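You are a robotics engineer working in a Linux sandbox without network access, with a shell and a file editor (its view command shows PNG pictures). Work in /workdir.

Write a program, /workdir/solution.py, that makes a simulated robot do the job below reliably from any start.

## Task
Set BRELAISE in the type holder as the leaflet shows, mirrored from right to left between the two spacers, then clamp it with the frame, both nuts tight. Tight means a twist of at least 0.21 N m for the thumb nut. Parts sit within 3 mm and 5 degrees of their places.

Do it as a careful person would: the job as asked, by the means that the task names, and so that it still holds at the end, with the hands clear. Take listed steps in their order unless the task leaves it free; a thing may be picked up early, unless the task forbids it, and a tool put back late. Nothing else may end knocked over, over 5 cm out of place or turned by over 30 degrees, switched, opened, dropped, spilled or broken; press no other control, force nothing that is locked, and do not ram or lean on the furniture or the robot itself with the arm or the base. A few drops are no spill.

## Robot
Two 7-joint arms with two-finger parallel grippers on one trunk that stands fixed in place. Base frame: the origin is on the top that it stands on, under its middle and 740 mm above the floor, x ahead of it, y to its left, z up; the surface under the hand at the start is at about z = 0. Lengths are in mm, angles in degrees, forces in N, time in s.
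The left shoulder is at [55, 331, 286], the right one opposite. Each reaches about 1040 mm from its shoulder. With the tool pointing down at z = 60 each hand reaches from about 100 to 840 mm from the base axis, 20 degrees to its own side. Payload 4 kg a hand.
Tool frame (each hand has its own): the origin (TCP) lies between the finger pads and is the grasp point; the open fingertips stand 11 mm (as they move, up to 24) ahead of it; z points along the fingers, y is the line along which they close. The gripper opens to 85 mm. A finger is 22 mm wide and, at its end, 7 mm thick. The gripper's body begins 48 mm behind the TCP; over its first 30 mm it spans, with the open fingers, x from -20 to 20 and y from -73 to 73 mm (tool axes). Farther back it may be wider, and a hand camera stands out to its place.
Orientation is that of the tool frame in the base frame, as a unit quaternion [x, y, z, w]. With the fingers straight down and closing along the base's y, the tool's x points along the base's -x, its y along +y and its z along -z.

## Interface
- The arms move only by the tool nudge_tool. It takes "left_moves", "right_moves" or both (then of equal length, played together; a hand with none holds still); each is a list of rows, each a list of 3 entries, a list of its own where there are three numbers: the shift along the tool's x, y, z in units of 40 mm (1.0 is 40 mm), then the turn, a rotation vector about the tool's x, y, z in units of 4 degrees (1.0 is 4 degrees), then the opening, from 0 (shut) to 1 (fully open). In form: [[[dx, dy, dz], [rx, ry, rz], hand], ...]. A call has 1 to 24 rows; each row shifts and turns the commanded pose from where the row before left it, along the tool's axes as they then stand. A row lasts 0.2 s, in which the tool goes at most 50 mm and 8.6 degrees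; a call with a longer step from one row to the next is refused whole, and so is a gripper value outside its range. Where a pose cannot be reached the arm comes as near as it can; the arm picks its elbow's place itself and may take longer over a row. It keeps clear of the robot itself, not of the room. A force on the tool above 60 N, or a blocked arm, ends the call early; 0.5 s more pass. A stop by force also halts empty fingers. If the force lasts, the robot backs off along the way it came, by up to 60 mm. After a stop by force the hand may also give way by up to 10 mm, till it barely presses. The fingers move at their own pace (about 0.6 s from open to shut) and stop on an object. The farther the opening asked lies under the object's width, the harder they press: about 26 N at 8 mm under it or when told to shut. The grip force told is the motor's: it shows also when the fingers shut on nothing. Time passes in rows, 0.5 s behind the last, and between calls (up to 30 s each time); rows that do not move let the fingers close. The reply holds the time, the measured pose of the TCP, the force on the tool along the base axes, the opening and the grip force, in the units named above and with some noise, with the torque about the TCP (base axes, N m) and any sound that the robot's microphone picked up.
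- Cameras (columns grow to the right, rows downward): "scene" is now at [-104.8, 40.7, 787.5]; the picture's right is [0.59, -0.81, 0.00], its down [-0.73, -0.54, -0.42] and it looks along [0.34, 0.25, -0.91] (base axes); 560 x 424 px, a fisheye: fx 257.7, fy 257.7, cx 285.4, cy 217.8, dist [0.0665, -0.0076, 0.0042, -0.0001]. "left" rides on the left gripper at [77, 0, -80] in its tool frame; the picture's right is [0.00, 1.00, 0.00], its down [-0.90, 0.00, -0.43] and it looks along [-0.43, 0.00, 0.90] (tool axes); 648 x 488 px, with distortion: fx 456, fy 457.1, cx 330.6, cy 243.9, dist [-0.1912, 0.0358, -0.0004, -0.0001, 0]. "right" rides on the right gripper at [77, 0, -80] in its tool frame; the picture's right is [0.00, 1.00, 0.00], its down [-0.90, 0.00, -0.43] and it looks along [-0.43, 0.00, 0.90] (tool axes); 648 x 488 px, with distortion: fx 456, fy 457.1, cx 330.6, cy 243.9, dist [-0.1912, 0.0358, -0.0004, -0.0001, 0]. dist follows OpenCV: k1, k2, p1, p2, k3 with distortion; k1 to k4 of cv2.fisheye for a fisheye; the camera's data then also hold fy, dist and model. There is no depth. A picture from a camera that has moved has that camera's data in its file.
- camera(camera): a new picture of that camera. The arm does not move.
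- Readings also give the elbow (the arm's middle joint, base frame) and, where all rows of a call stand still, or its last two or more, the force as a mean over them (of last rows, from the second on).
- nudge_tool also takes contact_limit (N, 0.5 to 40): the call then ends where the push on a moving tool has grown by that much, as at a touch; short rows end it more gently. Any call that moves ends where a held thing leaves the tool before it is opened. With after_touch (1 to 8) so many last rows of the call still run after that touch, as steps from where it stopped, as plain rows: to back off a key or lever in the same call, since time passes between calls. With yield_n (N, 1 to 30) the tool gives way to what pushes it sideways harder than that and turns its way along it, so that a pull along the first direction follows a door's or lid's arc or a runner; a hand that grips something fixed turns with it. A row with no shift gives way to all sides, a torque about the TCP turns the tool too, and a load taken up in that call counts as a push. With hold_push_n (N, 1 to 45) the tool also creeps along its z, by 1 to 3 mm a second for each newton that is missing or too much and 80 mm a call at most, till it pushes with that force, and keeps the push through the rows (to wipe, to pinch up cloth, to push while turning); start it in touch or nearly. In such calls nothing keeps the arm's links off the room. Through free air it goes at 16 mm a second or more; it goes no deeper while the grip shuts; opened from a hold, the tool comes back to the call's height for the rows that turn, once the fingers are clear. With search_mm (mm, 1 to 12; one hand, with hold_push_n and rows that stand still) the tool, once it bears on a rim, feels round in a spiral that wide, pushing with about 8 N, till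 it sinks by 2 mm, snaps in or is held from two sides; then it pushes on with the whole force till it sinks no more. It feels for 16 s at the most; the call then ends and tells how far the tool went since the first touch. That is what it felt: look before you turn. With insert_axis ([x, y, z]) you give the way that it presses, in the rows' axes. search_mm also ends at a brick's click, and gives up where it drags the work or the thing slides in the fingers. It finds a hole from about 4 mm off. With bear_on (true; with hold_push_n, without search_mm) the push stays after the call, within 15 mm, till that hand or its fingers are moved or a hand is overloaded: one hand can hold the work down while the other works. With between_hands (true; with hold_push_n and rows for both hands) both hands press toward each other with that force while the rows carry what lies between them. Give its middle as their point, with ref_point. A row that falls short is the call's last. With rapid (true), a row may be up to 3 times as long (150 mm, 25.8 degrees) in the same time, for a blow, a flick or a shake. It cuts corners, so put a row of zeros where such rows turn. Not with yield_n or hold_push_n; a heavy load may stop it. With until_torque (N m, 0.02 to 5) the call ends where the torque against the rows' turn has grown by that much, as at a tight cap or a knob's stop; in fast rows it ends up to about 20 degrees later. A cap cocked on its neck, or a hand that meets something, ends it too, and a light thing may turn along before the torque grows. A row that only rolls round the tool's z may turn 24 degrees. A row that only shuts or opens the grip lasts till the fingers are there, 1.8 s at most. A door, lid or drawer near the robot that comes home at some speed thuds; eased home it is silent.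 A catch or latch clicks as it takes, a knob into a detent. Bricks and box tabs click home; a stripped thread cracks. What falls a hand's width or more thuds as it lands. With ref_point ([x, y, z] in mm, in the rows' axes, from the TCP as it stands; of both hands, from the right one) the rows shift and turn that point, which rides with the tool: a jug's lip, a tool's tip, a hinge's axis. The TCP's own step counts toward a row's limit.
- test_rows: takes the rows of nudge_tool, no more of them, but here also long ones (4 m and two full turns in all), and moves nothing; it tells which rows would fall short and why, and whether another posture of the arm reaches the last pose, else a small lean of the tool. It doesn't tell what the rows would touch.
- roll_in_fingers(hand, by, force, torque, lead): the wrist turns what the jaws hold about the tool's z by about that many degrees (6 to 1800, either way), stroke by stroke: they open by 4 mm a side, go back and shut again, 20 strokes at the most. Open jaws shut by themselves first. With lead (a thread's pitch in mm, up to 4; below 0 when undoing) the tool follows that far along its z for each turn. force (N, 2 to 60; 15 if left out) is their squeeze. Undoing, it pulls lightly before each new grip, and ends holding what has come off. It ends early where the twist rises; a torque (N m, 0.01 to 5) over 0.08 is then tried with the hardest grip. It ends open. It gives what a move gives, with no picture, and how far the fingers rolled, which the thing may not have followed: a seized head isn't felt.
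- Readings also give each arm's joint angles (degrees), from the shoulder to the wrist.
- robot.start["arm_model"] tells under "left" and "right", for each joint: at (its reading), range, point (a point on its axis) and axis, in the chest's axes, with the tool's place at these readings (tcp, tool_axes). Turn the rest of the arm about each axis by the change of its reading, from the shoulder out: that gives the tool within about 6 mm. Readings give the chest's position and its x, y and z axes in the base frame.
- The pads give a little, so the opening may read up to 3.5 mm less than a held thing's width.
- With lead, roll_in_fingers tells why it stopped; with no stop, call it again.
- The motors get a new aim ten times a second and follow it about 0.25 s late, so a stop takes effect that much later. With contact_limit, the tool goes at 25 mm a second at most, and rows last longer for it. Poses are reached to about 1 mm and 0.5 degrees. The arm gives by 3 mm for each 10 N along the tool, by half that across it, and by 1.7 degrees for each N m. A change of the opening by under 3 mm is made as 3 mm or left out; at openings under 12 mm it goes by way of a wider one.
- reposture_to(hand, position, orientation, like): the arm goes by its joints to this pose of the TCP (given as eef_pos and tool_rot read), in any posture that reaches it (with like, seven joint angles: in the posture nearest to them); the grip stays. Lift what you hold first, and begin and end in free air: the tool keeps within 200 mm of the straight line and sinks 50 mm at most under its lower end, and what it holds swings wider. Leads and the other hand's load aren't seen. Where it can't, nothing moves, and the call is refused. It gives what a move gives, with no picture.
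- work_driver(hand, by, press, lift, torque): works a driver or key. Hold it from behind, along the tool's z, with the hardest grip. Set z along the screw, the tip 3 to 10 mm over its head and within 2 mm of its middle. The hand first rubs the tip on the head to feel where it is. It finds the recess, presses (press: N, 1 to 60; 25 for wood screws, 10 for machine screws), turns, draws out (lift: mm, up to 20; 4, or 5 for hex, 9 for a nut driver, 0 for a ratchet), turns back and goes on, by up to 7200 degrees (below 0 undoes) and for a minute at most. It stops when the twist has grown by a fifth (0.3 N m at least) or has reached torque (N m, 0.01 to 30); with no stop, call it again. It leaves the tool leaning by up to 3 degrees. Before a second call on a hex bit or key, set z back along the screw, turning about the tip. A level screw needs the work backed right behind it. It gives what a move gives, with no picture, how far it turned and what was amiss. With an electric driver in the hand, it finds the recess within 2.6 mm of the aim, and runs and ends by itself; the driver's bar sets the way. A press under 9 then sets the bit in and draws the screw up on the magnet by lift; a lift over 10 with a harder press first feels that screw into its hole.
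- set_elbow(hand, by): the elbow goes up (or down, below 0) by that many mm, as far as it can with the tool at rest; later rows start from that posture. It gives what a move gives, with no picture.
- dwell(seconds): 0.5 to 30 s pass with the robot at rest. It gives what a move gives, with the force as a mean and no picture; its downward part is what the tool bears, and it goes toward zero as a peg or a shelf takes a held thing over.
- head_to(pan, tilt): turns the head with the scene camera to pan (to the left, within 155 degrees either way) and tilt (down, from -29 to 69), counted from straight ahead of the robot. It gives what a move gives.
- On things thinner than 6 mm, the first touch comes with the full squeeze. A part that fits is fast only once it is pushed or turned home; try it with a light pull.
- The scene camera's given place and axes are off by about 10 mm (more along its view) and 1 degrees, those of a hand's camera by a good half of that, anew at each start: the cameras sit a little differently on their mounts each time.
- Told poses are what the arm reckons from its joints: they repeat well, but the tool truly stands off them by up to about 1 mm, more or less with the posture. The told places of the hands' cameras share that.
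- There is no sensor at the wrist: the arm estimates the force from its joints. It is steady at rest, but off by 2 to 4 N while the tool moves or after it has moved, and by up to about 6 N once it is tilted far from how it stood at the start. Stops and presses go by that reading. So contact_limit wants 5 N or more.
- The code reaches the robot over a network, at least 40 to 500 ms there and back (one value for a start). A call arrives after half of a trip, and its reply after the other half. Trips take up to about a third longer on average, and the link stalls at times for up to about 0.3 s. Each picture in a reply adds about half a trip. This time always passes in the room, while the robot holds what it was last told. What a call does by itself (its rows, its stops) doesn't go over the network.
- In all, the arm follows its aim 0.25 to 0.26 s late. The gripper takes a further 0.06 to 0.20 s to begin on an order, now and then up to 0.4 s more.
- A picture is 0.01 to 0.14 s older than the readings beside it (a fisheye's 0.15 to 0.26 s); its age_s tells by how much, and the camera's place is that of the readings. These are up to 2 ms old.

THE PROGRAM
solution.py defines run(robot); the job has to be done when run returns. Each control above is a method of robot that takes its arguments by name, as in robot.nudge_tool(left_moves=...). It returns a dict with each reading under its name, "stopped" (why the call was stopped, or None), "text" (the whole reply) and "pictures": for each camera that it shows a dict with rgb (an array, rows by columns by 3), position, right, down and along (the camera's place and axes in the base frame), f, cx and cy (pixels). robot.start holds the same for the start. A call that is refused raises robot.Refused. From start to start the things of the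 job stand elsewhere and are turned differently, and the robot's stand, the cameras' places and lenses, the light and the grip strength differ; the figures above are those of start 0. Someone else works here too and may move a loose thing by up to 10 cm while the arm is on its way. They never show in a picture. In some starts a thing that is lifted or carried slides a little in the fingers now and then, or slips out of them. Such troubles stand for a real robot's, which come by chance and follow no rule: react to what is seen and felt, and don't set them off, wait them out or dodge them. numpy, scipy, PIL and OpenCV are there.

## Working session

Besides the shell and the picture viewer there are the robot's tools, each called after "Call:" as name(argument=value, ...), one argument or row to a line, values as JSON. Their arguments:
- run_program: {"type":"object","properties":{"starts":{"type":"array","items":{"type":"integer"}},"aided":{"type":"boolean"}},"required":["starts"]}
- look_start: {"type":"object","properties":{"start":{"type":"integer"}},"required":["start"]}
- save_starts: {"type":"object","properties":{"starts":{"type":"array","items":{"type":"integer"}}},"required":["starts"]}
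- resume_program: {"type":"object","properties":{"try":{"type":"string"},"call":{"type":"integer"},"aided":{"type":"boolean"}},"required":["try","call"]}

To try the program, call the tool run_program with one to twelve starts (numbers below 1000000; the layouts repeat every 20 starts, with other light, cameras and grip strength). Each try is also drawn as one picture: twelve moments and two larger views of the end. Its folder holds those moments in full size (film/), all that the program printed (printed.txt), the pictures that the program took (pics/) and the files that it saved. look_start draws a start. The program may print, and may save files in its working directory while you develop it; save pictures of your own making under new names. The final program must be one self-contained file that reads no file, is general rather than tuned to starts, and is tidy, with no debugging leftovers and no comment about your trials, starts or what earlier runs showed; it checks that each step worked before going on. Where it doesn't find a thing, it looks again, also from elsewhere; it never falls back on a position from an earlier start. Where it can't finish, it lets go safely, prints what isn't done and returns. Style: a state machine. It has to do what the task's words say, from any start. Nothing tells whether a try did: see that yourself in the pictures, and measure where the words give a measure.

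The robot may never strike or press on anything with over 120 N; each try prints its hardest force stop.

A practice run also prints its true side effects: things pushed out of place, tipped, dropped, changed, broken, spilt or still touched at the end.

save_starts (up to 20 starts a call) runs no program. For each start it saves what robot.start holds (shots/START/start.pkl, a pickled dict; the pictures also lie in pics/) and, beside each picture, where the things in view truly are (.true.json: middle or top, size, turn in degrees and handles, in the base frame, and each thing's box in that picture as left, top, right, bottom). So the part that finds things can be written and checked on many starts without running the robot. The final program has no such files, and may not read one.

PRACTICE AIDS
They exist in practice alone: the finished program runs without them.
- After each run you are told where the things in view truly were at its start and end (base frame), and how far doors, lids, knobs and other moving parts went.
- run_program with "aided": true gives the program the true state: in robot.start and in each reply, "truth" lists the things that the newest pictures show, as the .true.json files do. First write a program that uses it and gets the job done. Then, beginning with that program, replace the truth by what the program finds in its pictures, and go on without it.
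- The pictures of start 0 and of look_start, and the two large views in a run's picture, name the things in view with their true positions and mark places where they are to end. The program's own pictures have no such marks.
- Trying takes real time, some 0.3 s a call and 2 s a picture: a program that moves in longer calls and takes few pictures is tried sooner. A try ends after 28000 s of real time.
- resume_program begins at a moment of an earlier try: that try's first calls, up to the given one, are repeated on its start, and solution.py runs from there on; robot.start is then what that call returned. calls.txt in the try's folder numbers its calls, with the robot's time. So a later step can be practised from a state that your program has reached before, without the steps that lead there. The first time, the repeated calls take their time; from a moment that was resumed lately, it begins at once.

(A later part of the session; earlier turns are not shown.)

```bash
cd /workdir; cat > dev/off.py <<'E'
import numpy as np, cv2, pickle, glob
from scipy.spatial.transform import Rotation as Rot
def load(pat): return [pickle.load(open(f,'rb')) for f in sorted(glob.glob(pat))]
def KD(p): return np.array([[p['f'],0,p['cx']],[0,p['fy'],p['cy']],[0,0,1.]]), np.array(p['dist'],float)
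def campose(p):
    R=np.stack([p['right'],p['down'],p['along']],1); u,_,v=np.linalg.svd(R); return u@v, np.array(p['position'],float)
def distort(p,xy):
    k1,k2,p1,p2,k3=p['dist']; x,y=xy[...,0],xy[...,1]; r2=x*x+y*y; s=1+k1*r2+k2*r2*r2+k3*r2**3
    return np.stack([p['f']*(x*s+2*p1*x*y+p2*(r2+2*x*x))+p['cx'], p['fy']*(y*s+p1*(r2+2*y*y)+2*p2*x*y)+p['cy']],-1)
def undist(p,uv):
    K,D=KD(p); return cv2.undistortPointsIter(np.asarray(uv,float).reshape(-1,1,2),K,D,None,None,(3,40,1e-9)).reshape(-1,2)
def fix(p,x):
    R,t=campose(p); return R@Rot.from_rotvec(x[:3]).as_matrix(), t+R@x[3:6]
def proj(p,R,t,P):
    q=(np.asarray(P,float)-t)@R; return distort(p,q[...,:2]/q[...,2:])
E
cat > /tmp/ba.py <<'E'
import sys; sys.path.insert(0,'/workdir/dev')
from off import *
from scipy.optimize import least_squares
res={}
for h in ('right','left'):
    ps=load(f'/workdir/runs/005_start3/p*_{h}_ba.pkl')
    # nominal mount
    M=[]
    for p in ps:
        R,t=campose(p); Rt=Rot.from_quat(p['reading'][h+'_tool_rot']).as_matrix(); pt=np.array(p['reading'][h+'_eef_pos'])
        M.append(np.r_[Rt.T@(t-pt),Rot.from_matrix(Rt.T@R).as_euler('xyz',degrees=True)])
    print(h,'mount',np.median(M,0).round(2),np.std(M,0).round(2))
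    sift=cv2.SIFT_create(1500,contrastThreshold=0.02,enable_precise_upscale=True)
    mx=np.max([p['rgb'].max(2) for p in ps],0)
    F=[]
    for p in ps:
        g=cv2.cvtColor(p['rgb'],cv2.COLOR_RGB2GRAY); m=np.full(g.shape,255,np.uint8); m[330:,:220]=0; m[330:,440:]=0
        k,d=sift.detectAndCompute(g,m); F.append((undist(p,[q.pt for q in k]),d))
    bf=cv2.BFMatcher(); pairs=[]
    for i in range(len(ps)):
        for j in range(i):
            if np.linalg.norm(campose(ps[i])[1]-campose(ps[j])[1])<30: continue
            ms=[a for a,b in bf.knnMatch(F[i][1],F[j][1],k=2) if a.distance<0.7*b.distance]
            for a in ms: pairs.append((i,j,*F[i][0][a.queryIdx],*F[j][0][a.trainIdx]))
    pairs=np.array(pairs); I=pairs[:,0].astype(int); J=pairs[:,1].astype(int)
    def tri(x,sel):
        Rs=np.array([fix(p,x)[0] for p in ps]); ts=np.array([fix(p,x)[1] for p in ps])
        a=np.einsum('nij,nj->ni',Rs[I[sel]],np.c_[pairs[sel,2:4],np.ones(sel.sum())]); b=np.einsum('nij,nj->ni',Rs[J[sel]],np.c_[pairs[sel,4:6],np.ones(sel.sum())])
        a/=np.linalg.norm(a,axis=1)[:,None]; b/=np.linalg.norm(b,axis=1)[:,None]
        d=ts[J[sel]]-ts[I[sel]]; n=np.cross(a,b); nn=np.linalg.norm(n,axis=1)
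        s=np.einsum('ni,ni->n',np.cross(d,b),n)/nn**2
        return np.einsum('ni,ni->n',d,n)/nn, ts[I[sel]]+a*s[:,None]
    x=np.zeros(6); al=np.ones(len(pairs),bool)
    for th in (20,5,2,1):
        e,Pt=tri(x,al); sel=(abs(e)<th)&(Pt[:,2]>-25)&(Pt[:,2]<60)
        x=least_squares(lambda x:tri(x,sel)[0],x,loss='soft_l1',f_scale=th/5,x_scale=[.005]*3+[1]*3).x
        e,Pt=tri(x,sel); print(len(pairs),sel.sum(),np.degrees(x[:3]).round(3),x[3:].round(2),'mad',np.median(abs(e)).round(3))
    print('z hist',np.histogram(Pt[:,2],np.arange(-3.5,48))[0])
    res[h]=x
pickle.dump(res,open('/tmp/x3.pkl','wb'))
E
python3 /tmp/ba.py; python3 - <<'E'
import sys; sys.path.insert(0,'/workdir/dev')
from off import *
ps=load('/workdir/runs/005_start3/p*_right_fing*.pkl'); pl=load('/workdir/runs/005_start3/p*_left_fing*.pkl')
g=lambda p:(255*(p['rgb'][250:,:,::-1]/255.)**0.55).astype(np.uint8)
cv2.imwrite('/tmp/a.png',cv2.resize(np.vstack([np.hstack([g(ps[i]),g(pl[i])]) for i in (0,1,3,6)]),None,fx=1.4,fy=1.4,interpolation=cv2.INTER_CUBIC))
E
```

```text
right mount [ 7.646e+01  5.800e-01 -8.014e+01 -2.547e+01  4.000e-02  9.007e+01] [0.69 0.78 0.26 0.08 0.08 0.06]
5635 2614 [ 0.146 -0.07   0.214] [ 3.18 -1.8  -9.33] mad 0.396
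5635 2439 [ 0.123 -0.04   0.242] [ 3.17 -1.91 -9.78] mad 0.295
5635 2250 [ 0.135 -0.035  0.267] [ 3.15 -1.85 -9.77] mad 0.264
5635 1981 [ 0.144 -0.031  0.272] [ 3.13 -1.8  -9.75] mad 0.221
z hist [ 16  18  35 139  68  35  20  13  25  24  43 180 175  61  22  17  11  13
  12  23  28  33  34  20  37  84 175 117  48  53 137 106  37  12   6   4
   1   1   3   1   3   2   3   1   1   3   4  11   9   2   0]
left mount [ 7.672e+01  2.100e-01 -7.992e+01 -2.544e+01  1.000e-02  9.011e+01] [0.25 0.19 0.15 0.08 0.07 0.04]
11620 7212 [-0.135  0.516  0.493] [ 1.62 -4.53 -1.44] mad 0.264
11620 6941 [-0.167  0.514  0.459] [ 1.65 -4.75 -1.89] mad 0.212
11620 6593 [-0.183  0.541  0.465] [ 1.52 -4.81 -2.02] mad 0.195
11620 6268 [-0.195  0.552  0.467] [ 1.47 -4.85 -2.08] mad 0.183
z hist [  25   53  216  819  254   59   46   27   33   32   78  561  286   48
   34   44   21   25   38   53   56   52   27   65   75  166  557  275
  113  266 1228  413   61   19   10    8    3    6    3    1    0    1
    8    8   13    3   14    7    3    0    1]
```

View /tmp/a.png

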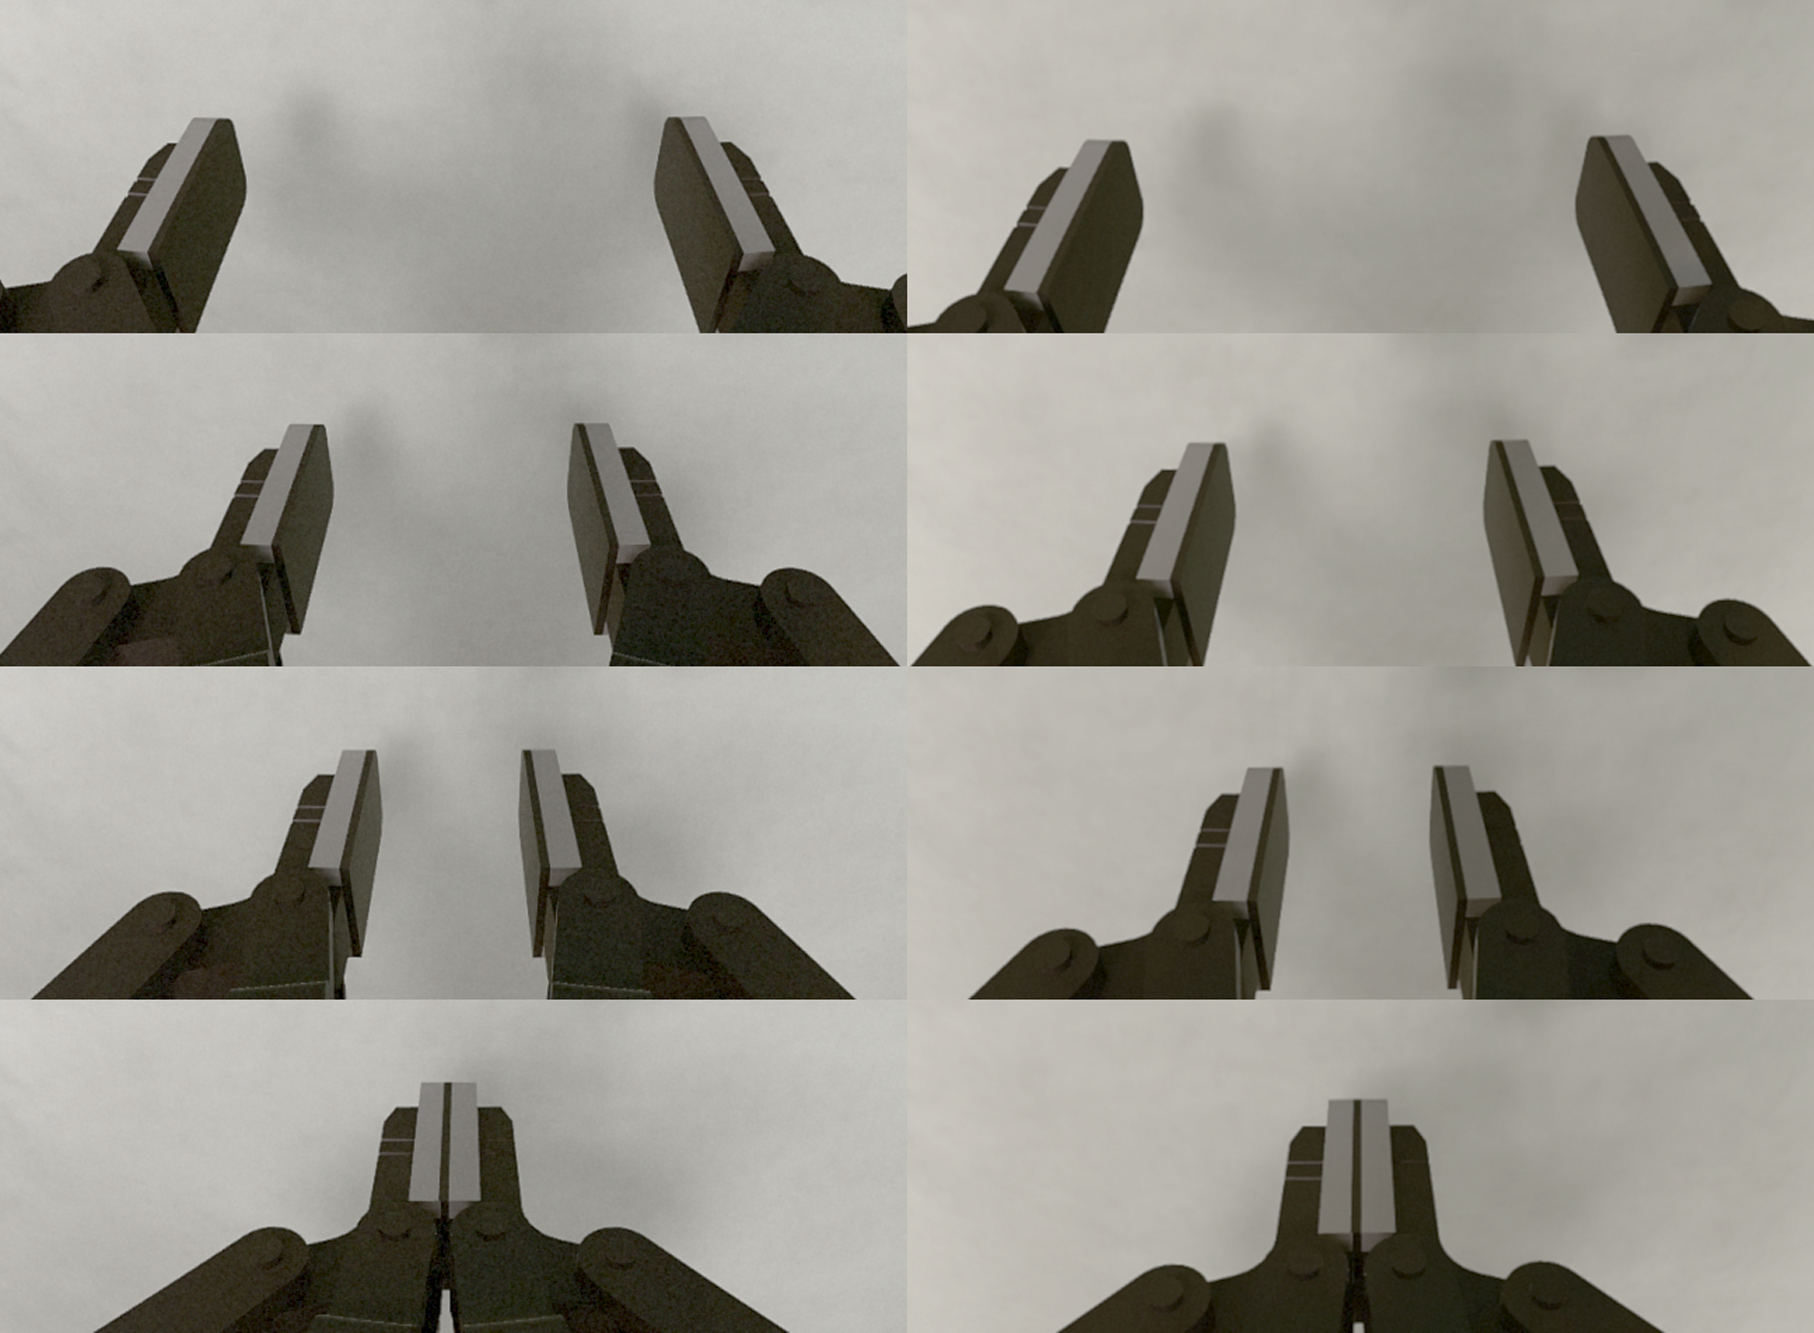

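```bash
cd /workdir; cat > /tmp/m.py <<'E'
import sys; sys.path.insert(0,'/workdir/dev')
from off import *
np.set_printoptions(suppress=True,linewidth=150)
for h in ('right','left'):
    ps=load(f'/workdir/runs/005_start3/p*_{h}_ba.pkl')
    A=[];B=[]
    for p in ps:
        R,t=campose(p); Rt=Rot.from_quat(p['reading'][h+'_tool_rot']).as_matrix(); pt=np.array(p['reading'][h+'_eef_pos'])
        A.append(np.c_[Rt,np.eye(3)]);B.append(t-pt)
    x=np.linalg.lstsq(np.vstack(A),np.concatenate(B),rcond=None)[0]; print(h,x.round(2))
    for p,a,b in list(zip(ps,A,B))[::2]: print(p['reading'][h+'_eef_pos'],(b-a[:,:3]@[77,0,-80]).round(2),(b-a@x).round(2))
for s in range(0,20,2):
    d=pickle.load(open(f'/workdir/shots/{s}/start.pkl','rb'))
    o=[]
    for h in ('left','right'):
        R,t=campose(d['pictures'][h]); Rt=Rot.from_quat(d[h+'_tool_rot']).as_matrix(); o.append(Rt.T@(t-d[h+'_eef_pos'])); o.append(Rot.from_matrix(Rt.T@R).as_euler('xyz',degrees=True))
    p=d['pictures']['left']
    print(s,np.round(np.concatenate(o),2),p['f'],p['cx'],p['cy'],p['dist'][:2],d['pictures']['right']['f'])
E
python3 /tmp/m.py
```

```text
right [ 76.93   0.06 -80.21   0.57   0.94  -0.09]
[183.1, 59.9, 205.7] [0.86 0.9  0.25] [ 0.22 -0.1   0.14]
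[218.0, 0.4, 135.2] [0.56 1.   0.06] [-0.11  0.   -0.04]
[223.9, 72.8, 187.8] [0.6  0.91 0.02] [ 0.04 -0.11 -0.1 ]
[215.1, 5.7, 112.5] [0.59 1.16 0.25] [0.08 0.09 0.17]
[219.8, 49.4, 179.0] [ 0.37  1.18 -0.09] [-0.08  0.24 -0.19]
[217.7, 49.7, 177.3] [0.46 0.7  0.11] [ 0.01 -0.24  0.01]
[203.2, 59.4, 205.6] [0.52 1.02 0.21] [-0.12  0.02  0.09]
[215.3, 51.0, 143.2] [0.39 1.07 0.12] [-0.24  0.2   0.  ]
[245.2, 253.2, 156.0] [0.9  1.03 0.21] [0.26 0.1  0.08]
[215.8, -189.1, 138.5] [0.64 0.89 0.33] [-0.02 -0.05  0.21]
[211.9, -194.2, 148.3] [ 0.63  0.91 -0.05] [ 0.04 -0.12 -0.17]
left [ 76.87   0.04 -80.09   0.22   0.07  -0.12]
[253.3, 77.1, 204.2] [ 0.52 -0.1  -0.19] [ 0.17 -0.21 -0.16]
[252.0, 74.4, 201.7] [0.5 0.2 0.2] [0.15 0.09 0.23]
[223.6, 147.5, 188.2] [0.22 0.18 0.08] [-0.1   0.21  0.11]
[214.8, -45.4, 112.9] [ 0.2  -0.27 -0.05] [-0.06 -0.18  0.03]
[252.3, 81.9, 188.2] [ 0.04 -0.17  0.25] [-0.08 -0.14  0.27]
[235.9, 152.4, 112.4] [ 0.1  -0.04 -0.12] [ 0.03 -0.07 -0.05]
[204.4, 64.3, 205.1] [ 0.32  0.27 -0.1 ] [-0.04  0.18 -0.07]
[204.1, 64.5, 204.9] [ 0.32  0.27 -0.1 ] [-0.04  0.18 -0.07]
[204.1, 64.6, 204.9] [ 0.32  0.17 -0.1 ] [-0.04  0.08 -0.07]
[286.9, 290.1, 106.9] [ 0.09  0.13 -0.02] [-0.28  0.02  0.06]
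[263.0, 309.0, 133.5] [0.18 0.3  0.04] [0.04 0.33 0.04]
[209.2, 295.3, 174.5] [0.01 0.32 0.21] [-0.35  0.24  0.23]
0 [ 77.1    0.14 -79.9  -25.46   0.02  89.99  78.2    0.3  -79.9  -25.51   0.06  89.96] 456.0 330.6 243.9 [-0.1912  0.0358] 456.0
2 [ 76.9   -0.2  -80.1  -25.46   0.01  89.96  76.4    0.   -80.   -25.43  -0.02  89.94] 456.0 330.6 243.9 [-0.1912  0.0358] 456.0
4 [ 76.7    0.3  -80.   -25.55  -0.01  89.93  76.3    1.4  -80.1  -25.58   0.    89.97] 456.0 330.6 243.9 [-0.1912  0.0358] 456.0
6 [ 77.16   0.02 -79.85 -25.48  -0.09  89.93  77.74   0.3  -80.06 -25.41  -0.07  89.94] 456.0 330.6 243.9 [-0.1912  0.0358] 456.0
8 [ 76.4   -0.21 -80.1  -25.43  -0.03  89.94  75.7    0.9  -80.3  -25.45  -0.01  89.98] 456.0 330.6 243.9 [-0.1912  0.0358] 456.0
10 [ 77.14  -0.01 -80.05 -25.45   0.04  90.07  76.94  -1.   -80.05 -25.42  -0.04  90.07] 456.0 330.6 243.9 [-0.1912  0.0358] 456.0
12 [ 76.7   -0.2  -79.9  -25.52  -0.13  89.94  76.1    0.   -80.2  -25.52  -0.1   89.92] 456.0 330.6 243.9 [-0.1912  0.0358] 456.0
14 [ 77.    -0.5  -79.8  -25.59   0.13  89.91  70.36  -0.74 -67.64 -25.51   0.16  89.94] 456.0 330.6 243.9 [-0.1912  0.0358] 456.0
16 [ 77.2   -0.3  -79.9  -25.57  -0.01  90.02  76.5   -1.25 -80.1  -25.61  -0.03  89.95] 456.0 330.6 243.9 [-0.1912  0.0358] 456.0
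18 [ 76.5   -0.2  -80.1  -25.38   0.02  89.95  76.4    0.5  -80.3  -25.44   0.01  89.92] 456.0 330.6 243.9 [-0.1912  0.0358] 456.0
```

```bash
cd /workdir; cat >> dev/off.py <<'E'
def gray(p):
    return cv2.GaussianBlur(np.sqrt(p['rgb'].astype(np.float32).mean(2)/255)*255,(0,0),0.6)
def samp(g,uv):
    from scipy.ndimage import map_coordinates
    return map_coordinates(g,[uv[...,1],uv[...,0]],order=1,mode='nearest')
def seg(a,b,n,trim=0.08):
    a,b=np.array(a,float),np.array(b,float); t=np.linspace(trim,1-trim,n)[:,None]
    return a+(b-a)*t, np.tile((b-a)/np.linalg.norm(b-a),(n,1))
def find_edges(g,uv,nrm,rng,pol=None):
    s=np.arange(-rng-1,rng+1.01,0.25); tan=nrm[:,::-1]*[1,-1]
    prof=sum(samp(g,uv[:,None]+nrm[:,None]*s[None,:,None]+tan[:,None]*k) for k in (-1,0,1))/3
    d=(prof[:,6:]-prof[:,:-6])/1.5; s=s[3:-3]
    d=np.abs(d) if pol is None else np.where(pol[:,None]==0,np.abs(d),d*pol[:,None])
    i=np.clip(d.argmax(1),2,len(s)-3); r=np.arange(len(d)); a,b,c=d[r,i-2],d[r,i],d[r,i+2]
    return s[i]+0.5*np.clip((a-c)/(2*(a-2*b+c)-1e-9),-1,1), b
def ortho(p,R,t,c,z,size,res,yaw=0):
    u=(np.arange(int(size[0]/res))-(size[0]/res-1)/2)*res; v=(np.arange(int(size[1]/res))-(size[1]/res-1)/2)*res
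    U,V=np.meshgrid(u,v); a=np.radians(yaw)
    Pw=np.stack([c[0]+U*np.cos(a)+V*np.sin(a),c[1]+U*np.sin(a)-V*np.cos(a),np.full(U.shape,float(z))],-1)
    m=proj(p,R,t,Pw).astype(np.float32); return cv2.remap(p['rgb'],m[...,0],m[...,1],cv2.INTER_CUBIC)
E
cat > /tmp/o.py <<'E'
import sys; sys.path.insert(0,'/workdir/dev')
from off import *
X=pickle.load(open('/tmp/x3.pkl','rb'))
ps=load('/workdir/runs/005_start3/p*_left_ba.pkl')
ims=[ortho(ps[i],*fix(ps[i],X['left']),(190,25),22,(280,90),0.16,-90) for i in (5,6,11)]
cv2.imwrite('/tmp/a.png',np.vstack(ims)[:,:,::-1])
ims=[ortho(ps[i],*fix(ps[i],X['left']),(230,290),27,(190,170),0.2,-90) for i in (19,22)]
cv2.imwrite('/tmp/b.png',np.hstack(ims)[:,:,::-1])
E
python3 /tmp/o.py
```

```text
(no output)
```

View /tmp/a.png

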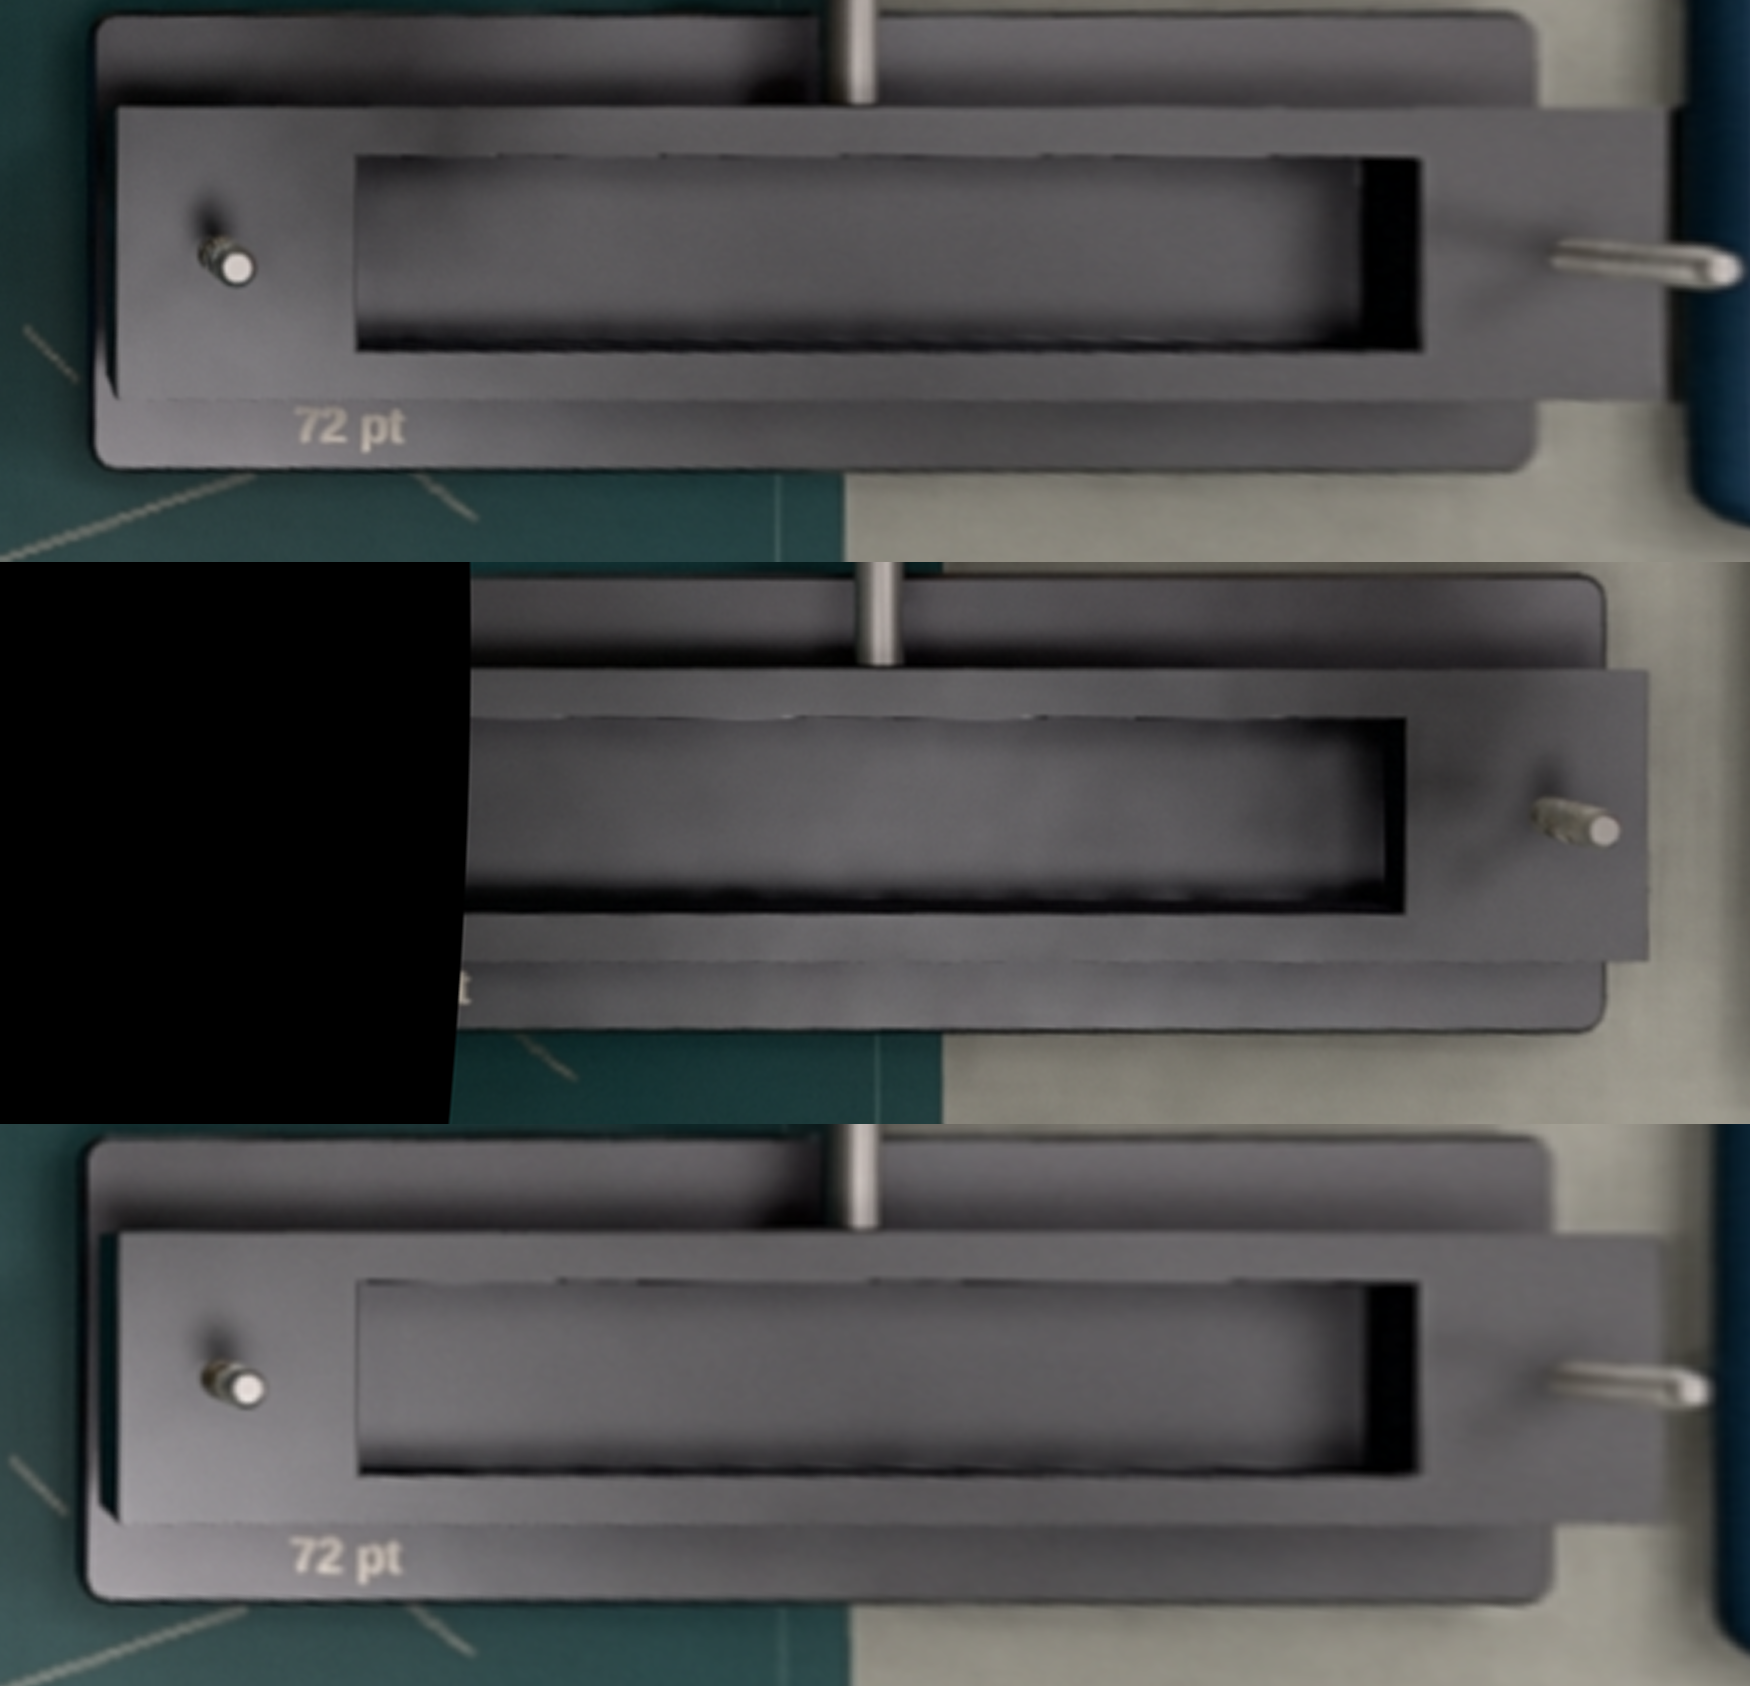

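View /tmp/b.png

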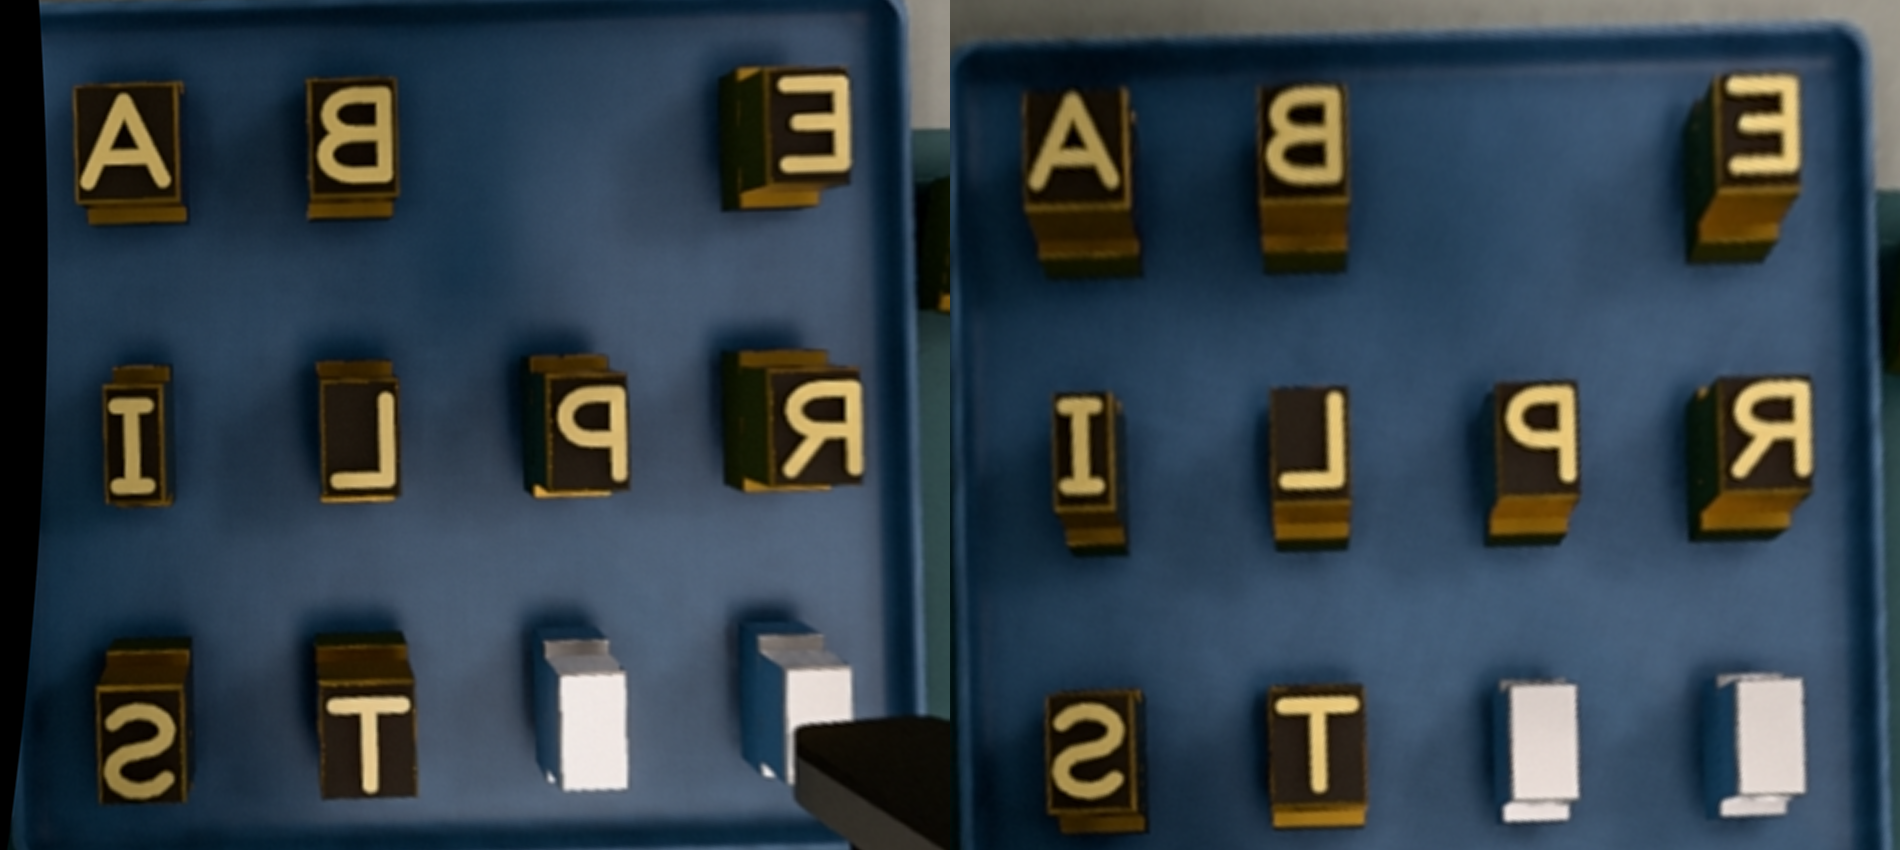

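```bash
cd /workdir; cat > dev/geofit.py <<'E'
import sys; sys.path.insert(0,'/workdir/dev')
from off import *
from scipy.optimize import least_squares
np.set_printoptions(suppress=True,linewidth=170)
def place(P,T,x,y,a,z=0):
    R=Rot.from_euler('z',a,degrees=True).as_matrix(); return P@R.T+[x,y,z],T@R.T
def rect(lx,ly,z,n=(30,10),cx=0,trim=0.08):
    c=[(cx-lx/2,-ly/2,z),(cx+lx/2,-ly/2,z),(cx+lx/2,ly/2,z),(cx-lx/2,ly/2,z)]
    return [seg(c[i],c[(i+1)%4],n[i%2],trim) for i in range(4)]
def circ(cx,cy,z,r,n=16):
    a=np.arange(n)*2*np.pi/n
    return [(np.c_[cx+r*np.cos(a),cy+r*np.sin(a),np.full(n,z)],np.c_[-np.sin(a),np.cos(a),0*a])]
def cat(l): return np.vstack([a for a,b in l]),np.vstack([b for a,b in l])
def fit(views,model,q0,rngs=(4,3,2,1.5,1.5),pervw=0.3,minc=4,pol=None,mask=True,show=None):
    q=np.array(q0,float); G=[gray(p) for p,R,t in views]; nq=len(q); d=np.zeros((len(views),3))
    for rng in rngs:
        obs=[]
        P,T=model(q)
        for k,((p,R,t),g) in enumerate(zip(views,G)):
            uv=proj(p,R,t+d[k],P); tv=proj(p,R,t+d[k],P+0.1*T)-uv; tv/=np.linalg.norm(tv,axis=1)[:,None]; n=tv[:,::-1]*[1,-1]
            s,c=find_edges(g,uv,n,rng,pol)
            qq=(P-t)@R
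            ok=(c>minc)&(uv[:,0]>8)&(uv[:,0]<640)&(uv[:,1]>8)&(uv[:,1]<480)&(np.hypot(qq[:,0],qq[:,1])<qq[:,2]*1.2)
            if mask: ok&=~((uv[:,1]>320)&((uv[:,0]<200)|(uv[:,0]>450)))
            obs.append((ok,uv+n*s[:,None],n))
        def f(v):
            P,_=model(v[:nq]); dd=v[nq:].reshape(-1,3)
            return np.concatenate([((proj(p,R,t+dd[k],P)-o)*n).sum(1)[ok] for k,((p,R,t),(ok,o,n)) in enumerate(zip(views,obs))]+[v[nq:]/pervw*0.25])
        r=least_squares(f,np.r_[q,d.ravel()],loss='cauchy',f_scale=0.3); q=r.x[:nq]; d=r.x[nq:].reshape(-1,3)
    print('n',len(r.fun),'mad',np.median(abs(r.fun)).round(3),'d',d.std(0).round(2))
    if show is not None:
        out=[]
        for k in show:
            p,R,t=views[k]; im=cv2.resize(p['rgb'],None,fx=3,fy=3,interpolation=cv2.INTER_CUBIC); im=(255*(im/255.)**0.6).astype(np.uint8)
            uv=proj(p,R,t+d[k],model(q)[0])*3+1
            for u in uv: cv2.circle(im,tuple(np.round(u).astype(int)),1,(0,255,0),-1)
            out.append(im)
        return q,out
    return q
E
cat > /tmp/g.py <<'E'
import sys; sys.path.insert(0,'/workdir/dev')
from geofit import *
X=pickle.load(open('/tmp/x3.pkl','rb'))
for h in ('left','right'):
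    ps=load(f'/workdir/runs/005_start3/p*_{h}_ba.pkl'); V=[(p,*fix(p,X[h])) for p in ps]
    def holder(q):
        x,y,a,L,W,z,BL,BW,sx,sz,sr=q
        return place(*cat(rect(L,W,z)+rect(BL,BW,z)+circ(sx,0,sz,sr)+circ(-sx,0,sz,sr)),x,y,a)
    print(h,'holder x y a L W z BL BW sx sz sr',fit(V[:17],holder,[190,25,-90,168.5,31,23.5,244,46,108,44,2.3]).round(2))
    def base(q):
        x,y,a,L,W,z=q
        return place(*cat(rect(L,W,z)),x,y,a)
    print(h,'base',fit(V[:17],base,[190,25,-90,250,76,7]).round(2))
    if h=='right':
        def frame(q):
            x,y,a,L,W,z,BL,BW,sx,sr=q
            return place(*cat(rect(L,W,z)+rect(BL,BW,z)+circ(sx,0,z,sr)+circ(-sx,0,z,sr)),x,y,a)
        print('frame',fit(V[17:],frame,[192,-267,-90,168,25,22,244,50,108,3.7],rngs=(6,4,3,2,1.5)).round(2))
        for y in (-197,-277):
            print('nut',fit(V[17:],lambda q:cat(circ(q[0],q[1],q[2],q[3],40)+circ(q[0],q[1],q[2],q[4])),[263,y,19,14,3],minc=2).round(2))
    else:
        for nm,c,w in [('sp',(168,219),14),('sp',(167,265),14),('A',(287,360),21),('B',(288,314),18),('E',(290,222),17),('I',(226,359),12),('L',(227,313),16),('R',(229,221),18),('S',(165,357),18),('P',(228,267),18),('T',(166,311),20)]:
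            print(nm,fit(V[17:],lambda q:place(*cat(rect(q[3],q[4],q[5],(12,14))),*q[:3]),[*c,-89,w,23,24],rngs=(3,2,1.5,1.2),minc=3).round(2))
E
python3 /tmp/g.py
```

```text
n 1884 mad 0.144 d [1.05 0.16 0.4 ]
left holder x y a L W z BL BW sx sz sr [189.46  25.24 -90.07 167.38  35.39  25.26 243.21  41.26 109.64  39.52   3.8 ]
n 946 mad 0.123 d [1.04 1.41 3.23]
left base [189.38  25.63 -90.02 244.77  67.36  10.96]
n 333 mad 0.119 d [3.94 2.82 3.68]
sp [168.3  219.45 -88.46  13.36  23.32  23.77]
n 373 mad 0.113 d [0.55 0.37 2.74]
sp [167.38 265.32 -88.53  13.5   23.2   24.44]
n 347 mad 0.114 d [1.2  1.13 3.23]
A [286.51 360.01 -88.47  18.8   21.86  25.46]
n 374 mad 0.141 d [3.64 1.28 9.05]
B [292.97 314.17 -88.71  14.84  19.99  19.38]
n 349 mad 0.17 d [2.42 3.46 5.25]
E [290.44 223.38 -88.67  16.82  19.73  26.26]
n 379 mad 0.154 d [3.95 1.84 8.  ]
I [227.19 359.   -88.72   9.73  19.69  23.53]
n 381 mad 0.13 d [3.32 1.22 9.57]
L [226.96 313.67 -88.66  14.88  22.6   25.77]
n 378 mad 0.117 d [0.72 0.56 1.75]
R [229.03 221.1  -88.53  18.86  21.66  24.56]
n 364 mad 0.112 d [6.88 0.33 6.18]
S [164.5  357.29 -88.54  17.21  21.04  22.38]
n 379 mad 0.119 d [1.99 1.13 2.81]
P [227.09 267.71 -88.33  15.99  21.51  26.73]
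n 364 mad 0.165 d [1.83 1.12 7.78]
T [164.76 311.55 -88.35  19.34  23.12  23.88]
n 1682 mad 0.244 d [1.08 0.32 0.87]
right holder x y a L W z BL BW sx sz sr [190.48  25.88 -90.06 167.81  35.95  25.09 244.18  40.72 107.08  44.78   3.08]
n 1015 mad 0.148 d [1.03 2.94 4.91]
right base [189.41  27.15 -90.08 244.36  66.75  10.08]
n 732 mad 0.194 d [0.12 0.12 0.43]
frame [ 192.34 -266.15  -90.09  168.91   26.32   21.04  243.24   49.74  105.95    3.78]
n 275 mad 0.096 d [0.1  0.06 0.15]
nut [ 263.24 -196.13   18.66   13.94    3.26]
n 237 mad 0.105 d [0.17 0.09 0.07]
nut [ 263.05 -276.14   18.53   13.95    3.13]
```

```bash
cd /workdir; python3 - <<'E'
s=open('dev/geofit.py').read()
old=s[s.index("        r=least_squares"):s.index("    if show is not None")]
new='''        v=np.r_[q,d.ravel()]
        for it in range(4):
            r=f(v); J=np.stack([(f(v+1e-3*e)-r)/1e-3 for e in np.eye(len(v))],1)
            w=1/(1+(r/(rng/4))**2); w[-d.size:]=20
            v=v-np.linalg.solve(J.T@(J*w[:,None])+1e-6*np.eye(len(v)),J.T@(w*r))
        q=v[:nq]; d=v[nq:].reshape(-1,3)
    print('n',len(r),'mad',np.median(abs(r)).round(3),'d',d.std(0).round(2),end=' ')
'''
open('dev/geofit.py','w').write(s.replace(old,new))
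E
sed -i 's/\[190,25,-90,168.5,31,23.5,244,46,108,44,2.3\]/[190,25,-90,168,30.7,25,244,46,106,44,2.3]/; s/\[190,25,-90,250,76,7\]/[190,25,-90,250,78,8]/' /tmp/g.py; python3 /tmp/g.py
```

```text
n 1876 mad 0.17 d [0.12 0.11 0.06] left holder x y a L W z BL BW sx sz sr [189.44  25.25 -90.05 167.25  35.39  25.53 243.09  41.23 108.69  42.45   3.59]
n 1056 mad 0.479 d [0.17 0.05 0.04] left base [194.34  24.92 -90.08 247.56  77.94   7.92]
n 333 mad 0.149 d [0.1  0.07 0.04] sp [168.25 219.43 -88.53  13.43  23.29  23.98]
n 373 mad 0.142 d [0.09 0.08 0.04] sp [167.03 265.3  -88.43  13.46  23.28  23.88]
n 346 mad 0.197 d [0.08 0.05 0.02] A [286.79 360.15 -88.51  19.32  22.46  25.39]
n 381 mad 0.257 d [0.17 0.12 0.04] B [287.84 314.37 -88.29  15.75  21.83  25.1 ]
n 352 mad 0.136 d [0.2  0.11 0.04] E [290.22 222.64 -88.51  17.23  21.88  24.79]
n 384 mad 0.245 d [0.09 0.08 0.04] I [226.26 358.76 -88.4   10.33  20.98  24.75]
n 375 mad 0.248 d [0.04 0.05 0.02] L [227.72 313.57 -88.5   14.85  20.96  26.37]
n 375 mad 0.219 d [0.16 0.07 0.09] R [228.43 221.5  -88.42  18.71  21.32  25.69]
n 371 mad 0.23 d [0.11 0.11 0.05] S [164.61 357.48 -88.54  15.81  21.24  23.64]
n 373 mad 0.205 d [0.17 0.09 0.06] P [227.35 267.55 -88.33  16.08  21.42  25.53]
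n 361 mad 0.227 d [0.19 0.11 0.1 ] T [164.89 311.59 -88.24  19.18  23.02  24.01]
n 1553 mad 0.244 d [0.14 0.09 0.1 ] right holder x y a L W z BL BW sx sz sr [190.    25.84 -90.06 167.62  35.04  25.26 243.84  41.66 105.83  44.2    3.51]
n 955 mad 0.51 d [0.14 0.08 0.07] right base [189.81  25.5  -89.81 249.34  69.14   6.11]
n 732 mad 0.2 d [0.08 0.07 0.05] frame [ 192.27 -266.06  -90.08  168.89   26.23   21.19  243.09   49.62  105.91    3.78]
n 275 mad 0.107 d [0.06 0.05 0.03] nut [ 263.29 -196.18   18.51   13.96    3.26]
n 237 mad 0.109 d [0.08 0.05 0.03] nut [ 263.12 -276.17   18.39   13.96    3.14]
```

```bash
cd /workdir; sed -i 's/\[190,25,-90,168,30.7,25,244,46,106,44,2.3\]/[194.3,25.3,-90,168,30.7,25,244,46,106,44,2.3]/; s/\[190,25,-90,250,78,8\]/[194.3,25.3,-90,250,78,8]/' /tmp/g.py; python3 /tmp/g.py | grep -E "holder|base"; python3 - <<'E'
import sys; sys.path.insert(0,'/workdir/dev')
from off import *
ps=load('/workdir/runs/005_start3/p*_right_ba.pkl')
g=lambda p:cv2.resize((255*(p['rgb'][::-1,::-1,::-1]/255.)**0.7).astype(np.uint8),None,fx=1.4,fy=1.4,interpolation=cv2.INTER_CUBIC)
cv2.imwrite('/tmp/a.png',np.vstack([np.hstack([g(ps[15]),g(ps[16])]),np.hstack([g(ps[21]),g(ps[19])])]))
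E
```

```text
n 2697 mad 0.136 d [0.13 0.1  0.08] left holder x y a L W z BL BW sx sz sr [194.73  25.23 -90.06 167.37  30.8   25.35 243.17  46.01 105.92  44.01   1.98]
n 1146 mad 0.221 d [0.09 0.07 0.04] left base [194.7   25.55 -89.95 249.14  77.26   7.75]
n 2602 mad 0.159 d [0.15 0.11 0.11] right holder x y a L W z BL BW sx sz sr [195.39  25.92 -90.09 167.61  30.98  25.25 243.75  45.97 105.87  43.94   2.  ]
n 1065 mad 0.114 d [0.14 0.06 0.05] right base [195.27  25.54 -90.06 247.98  77.13   7.75]
```

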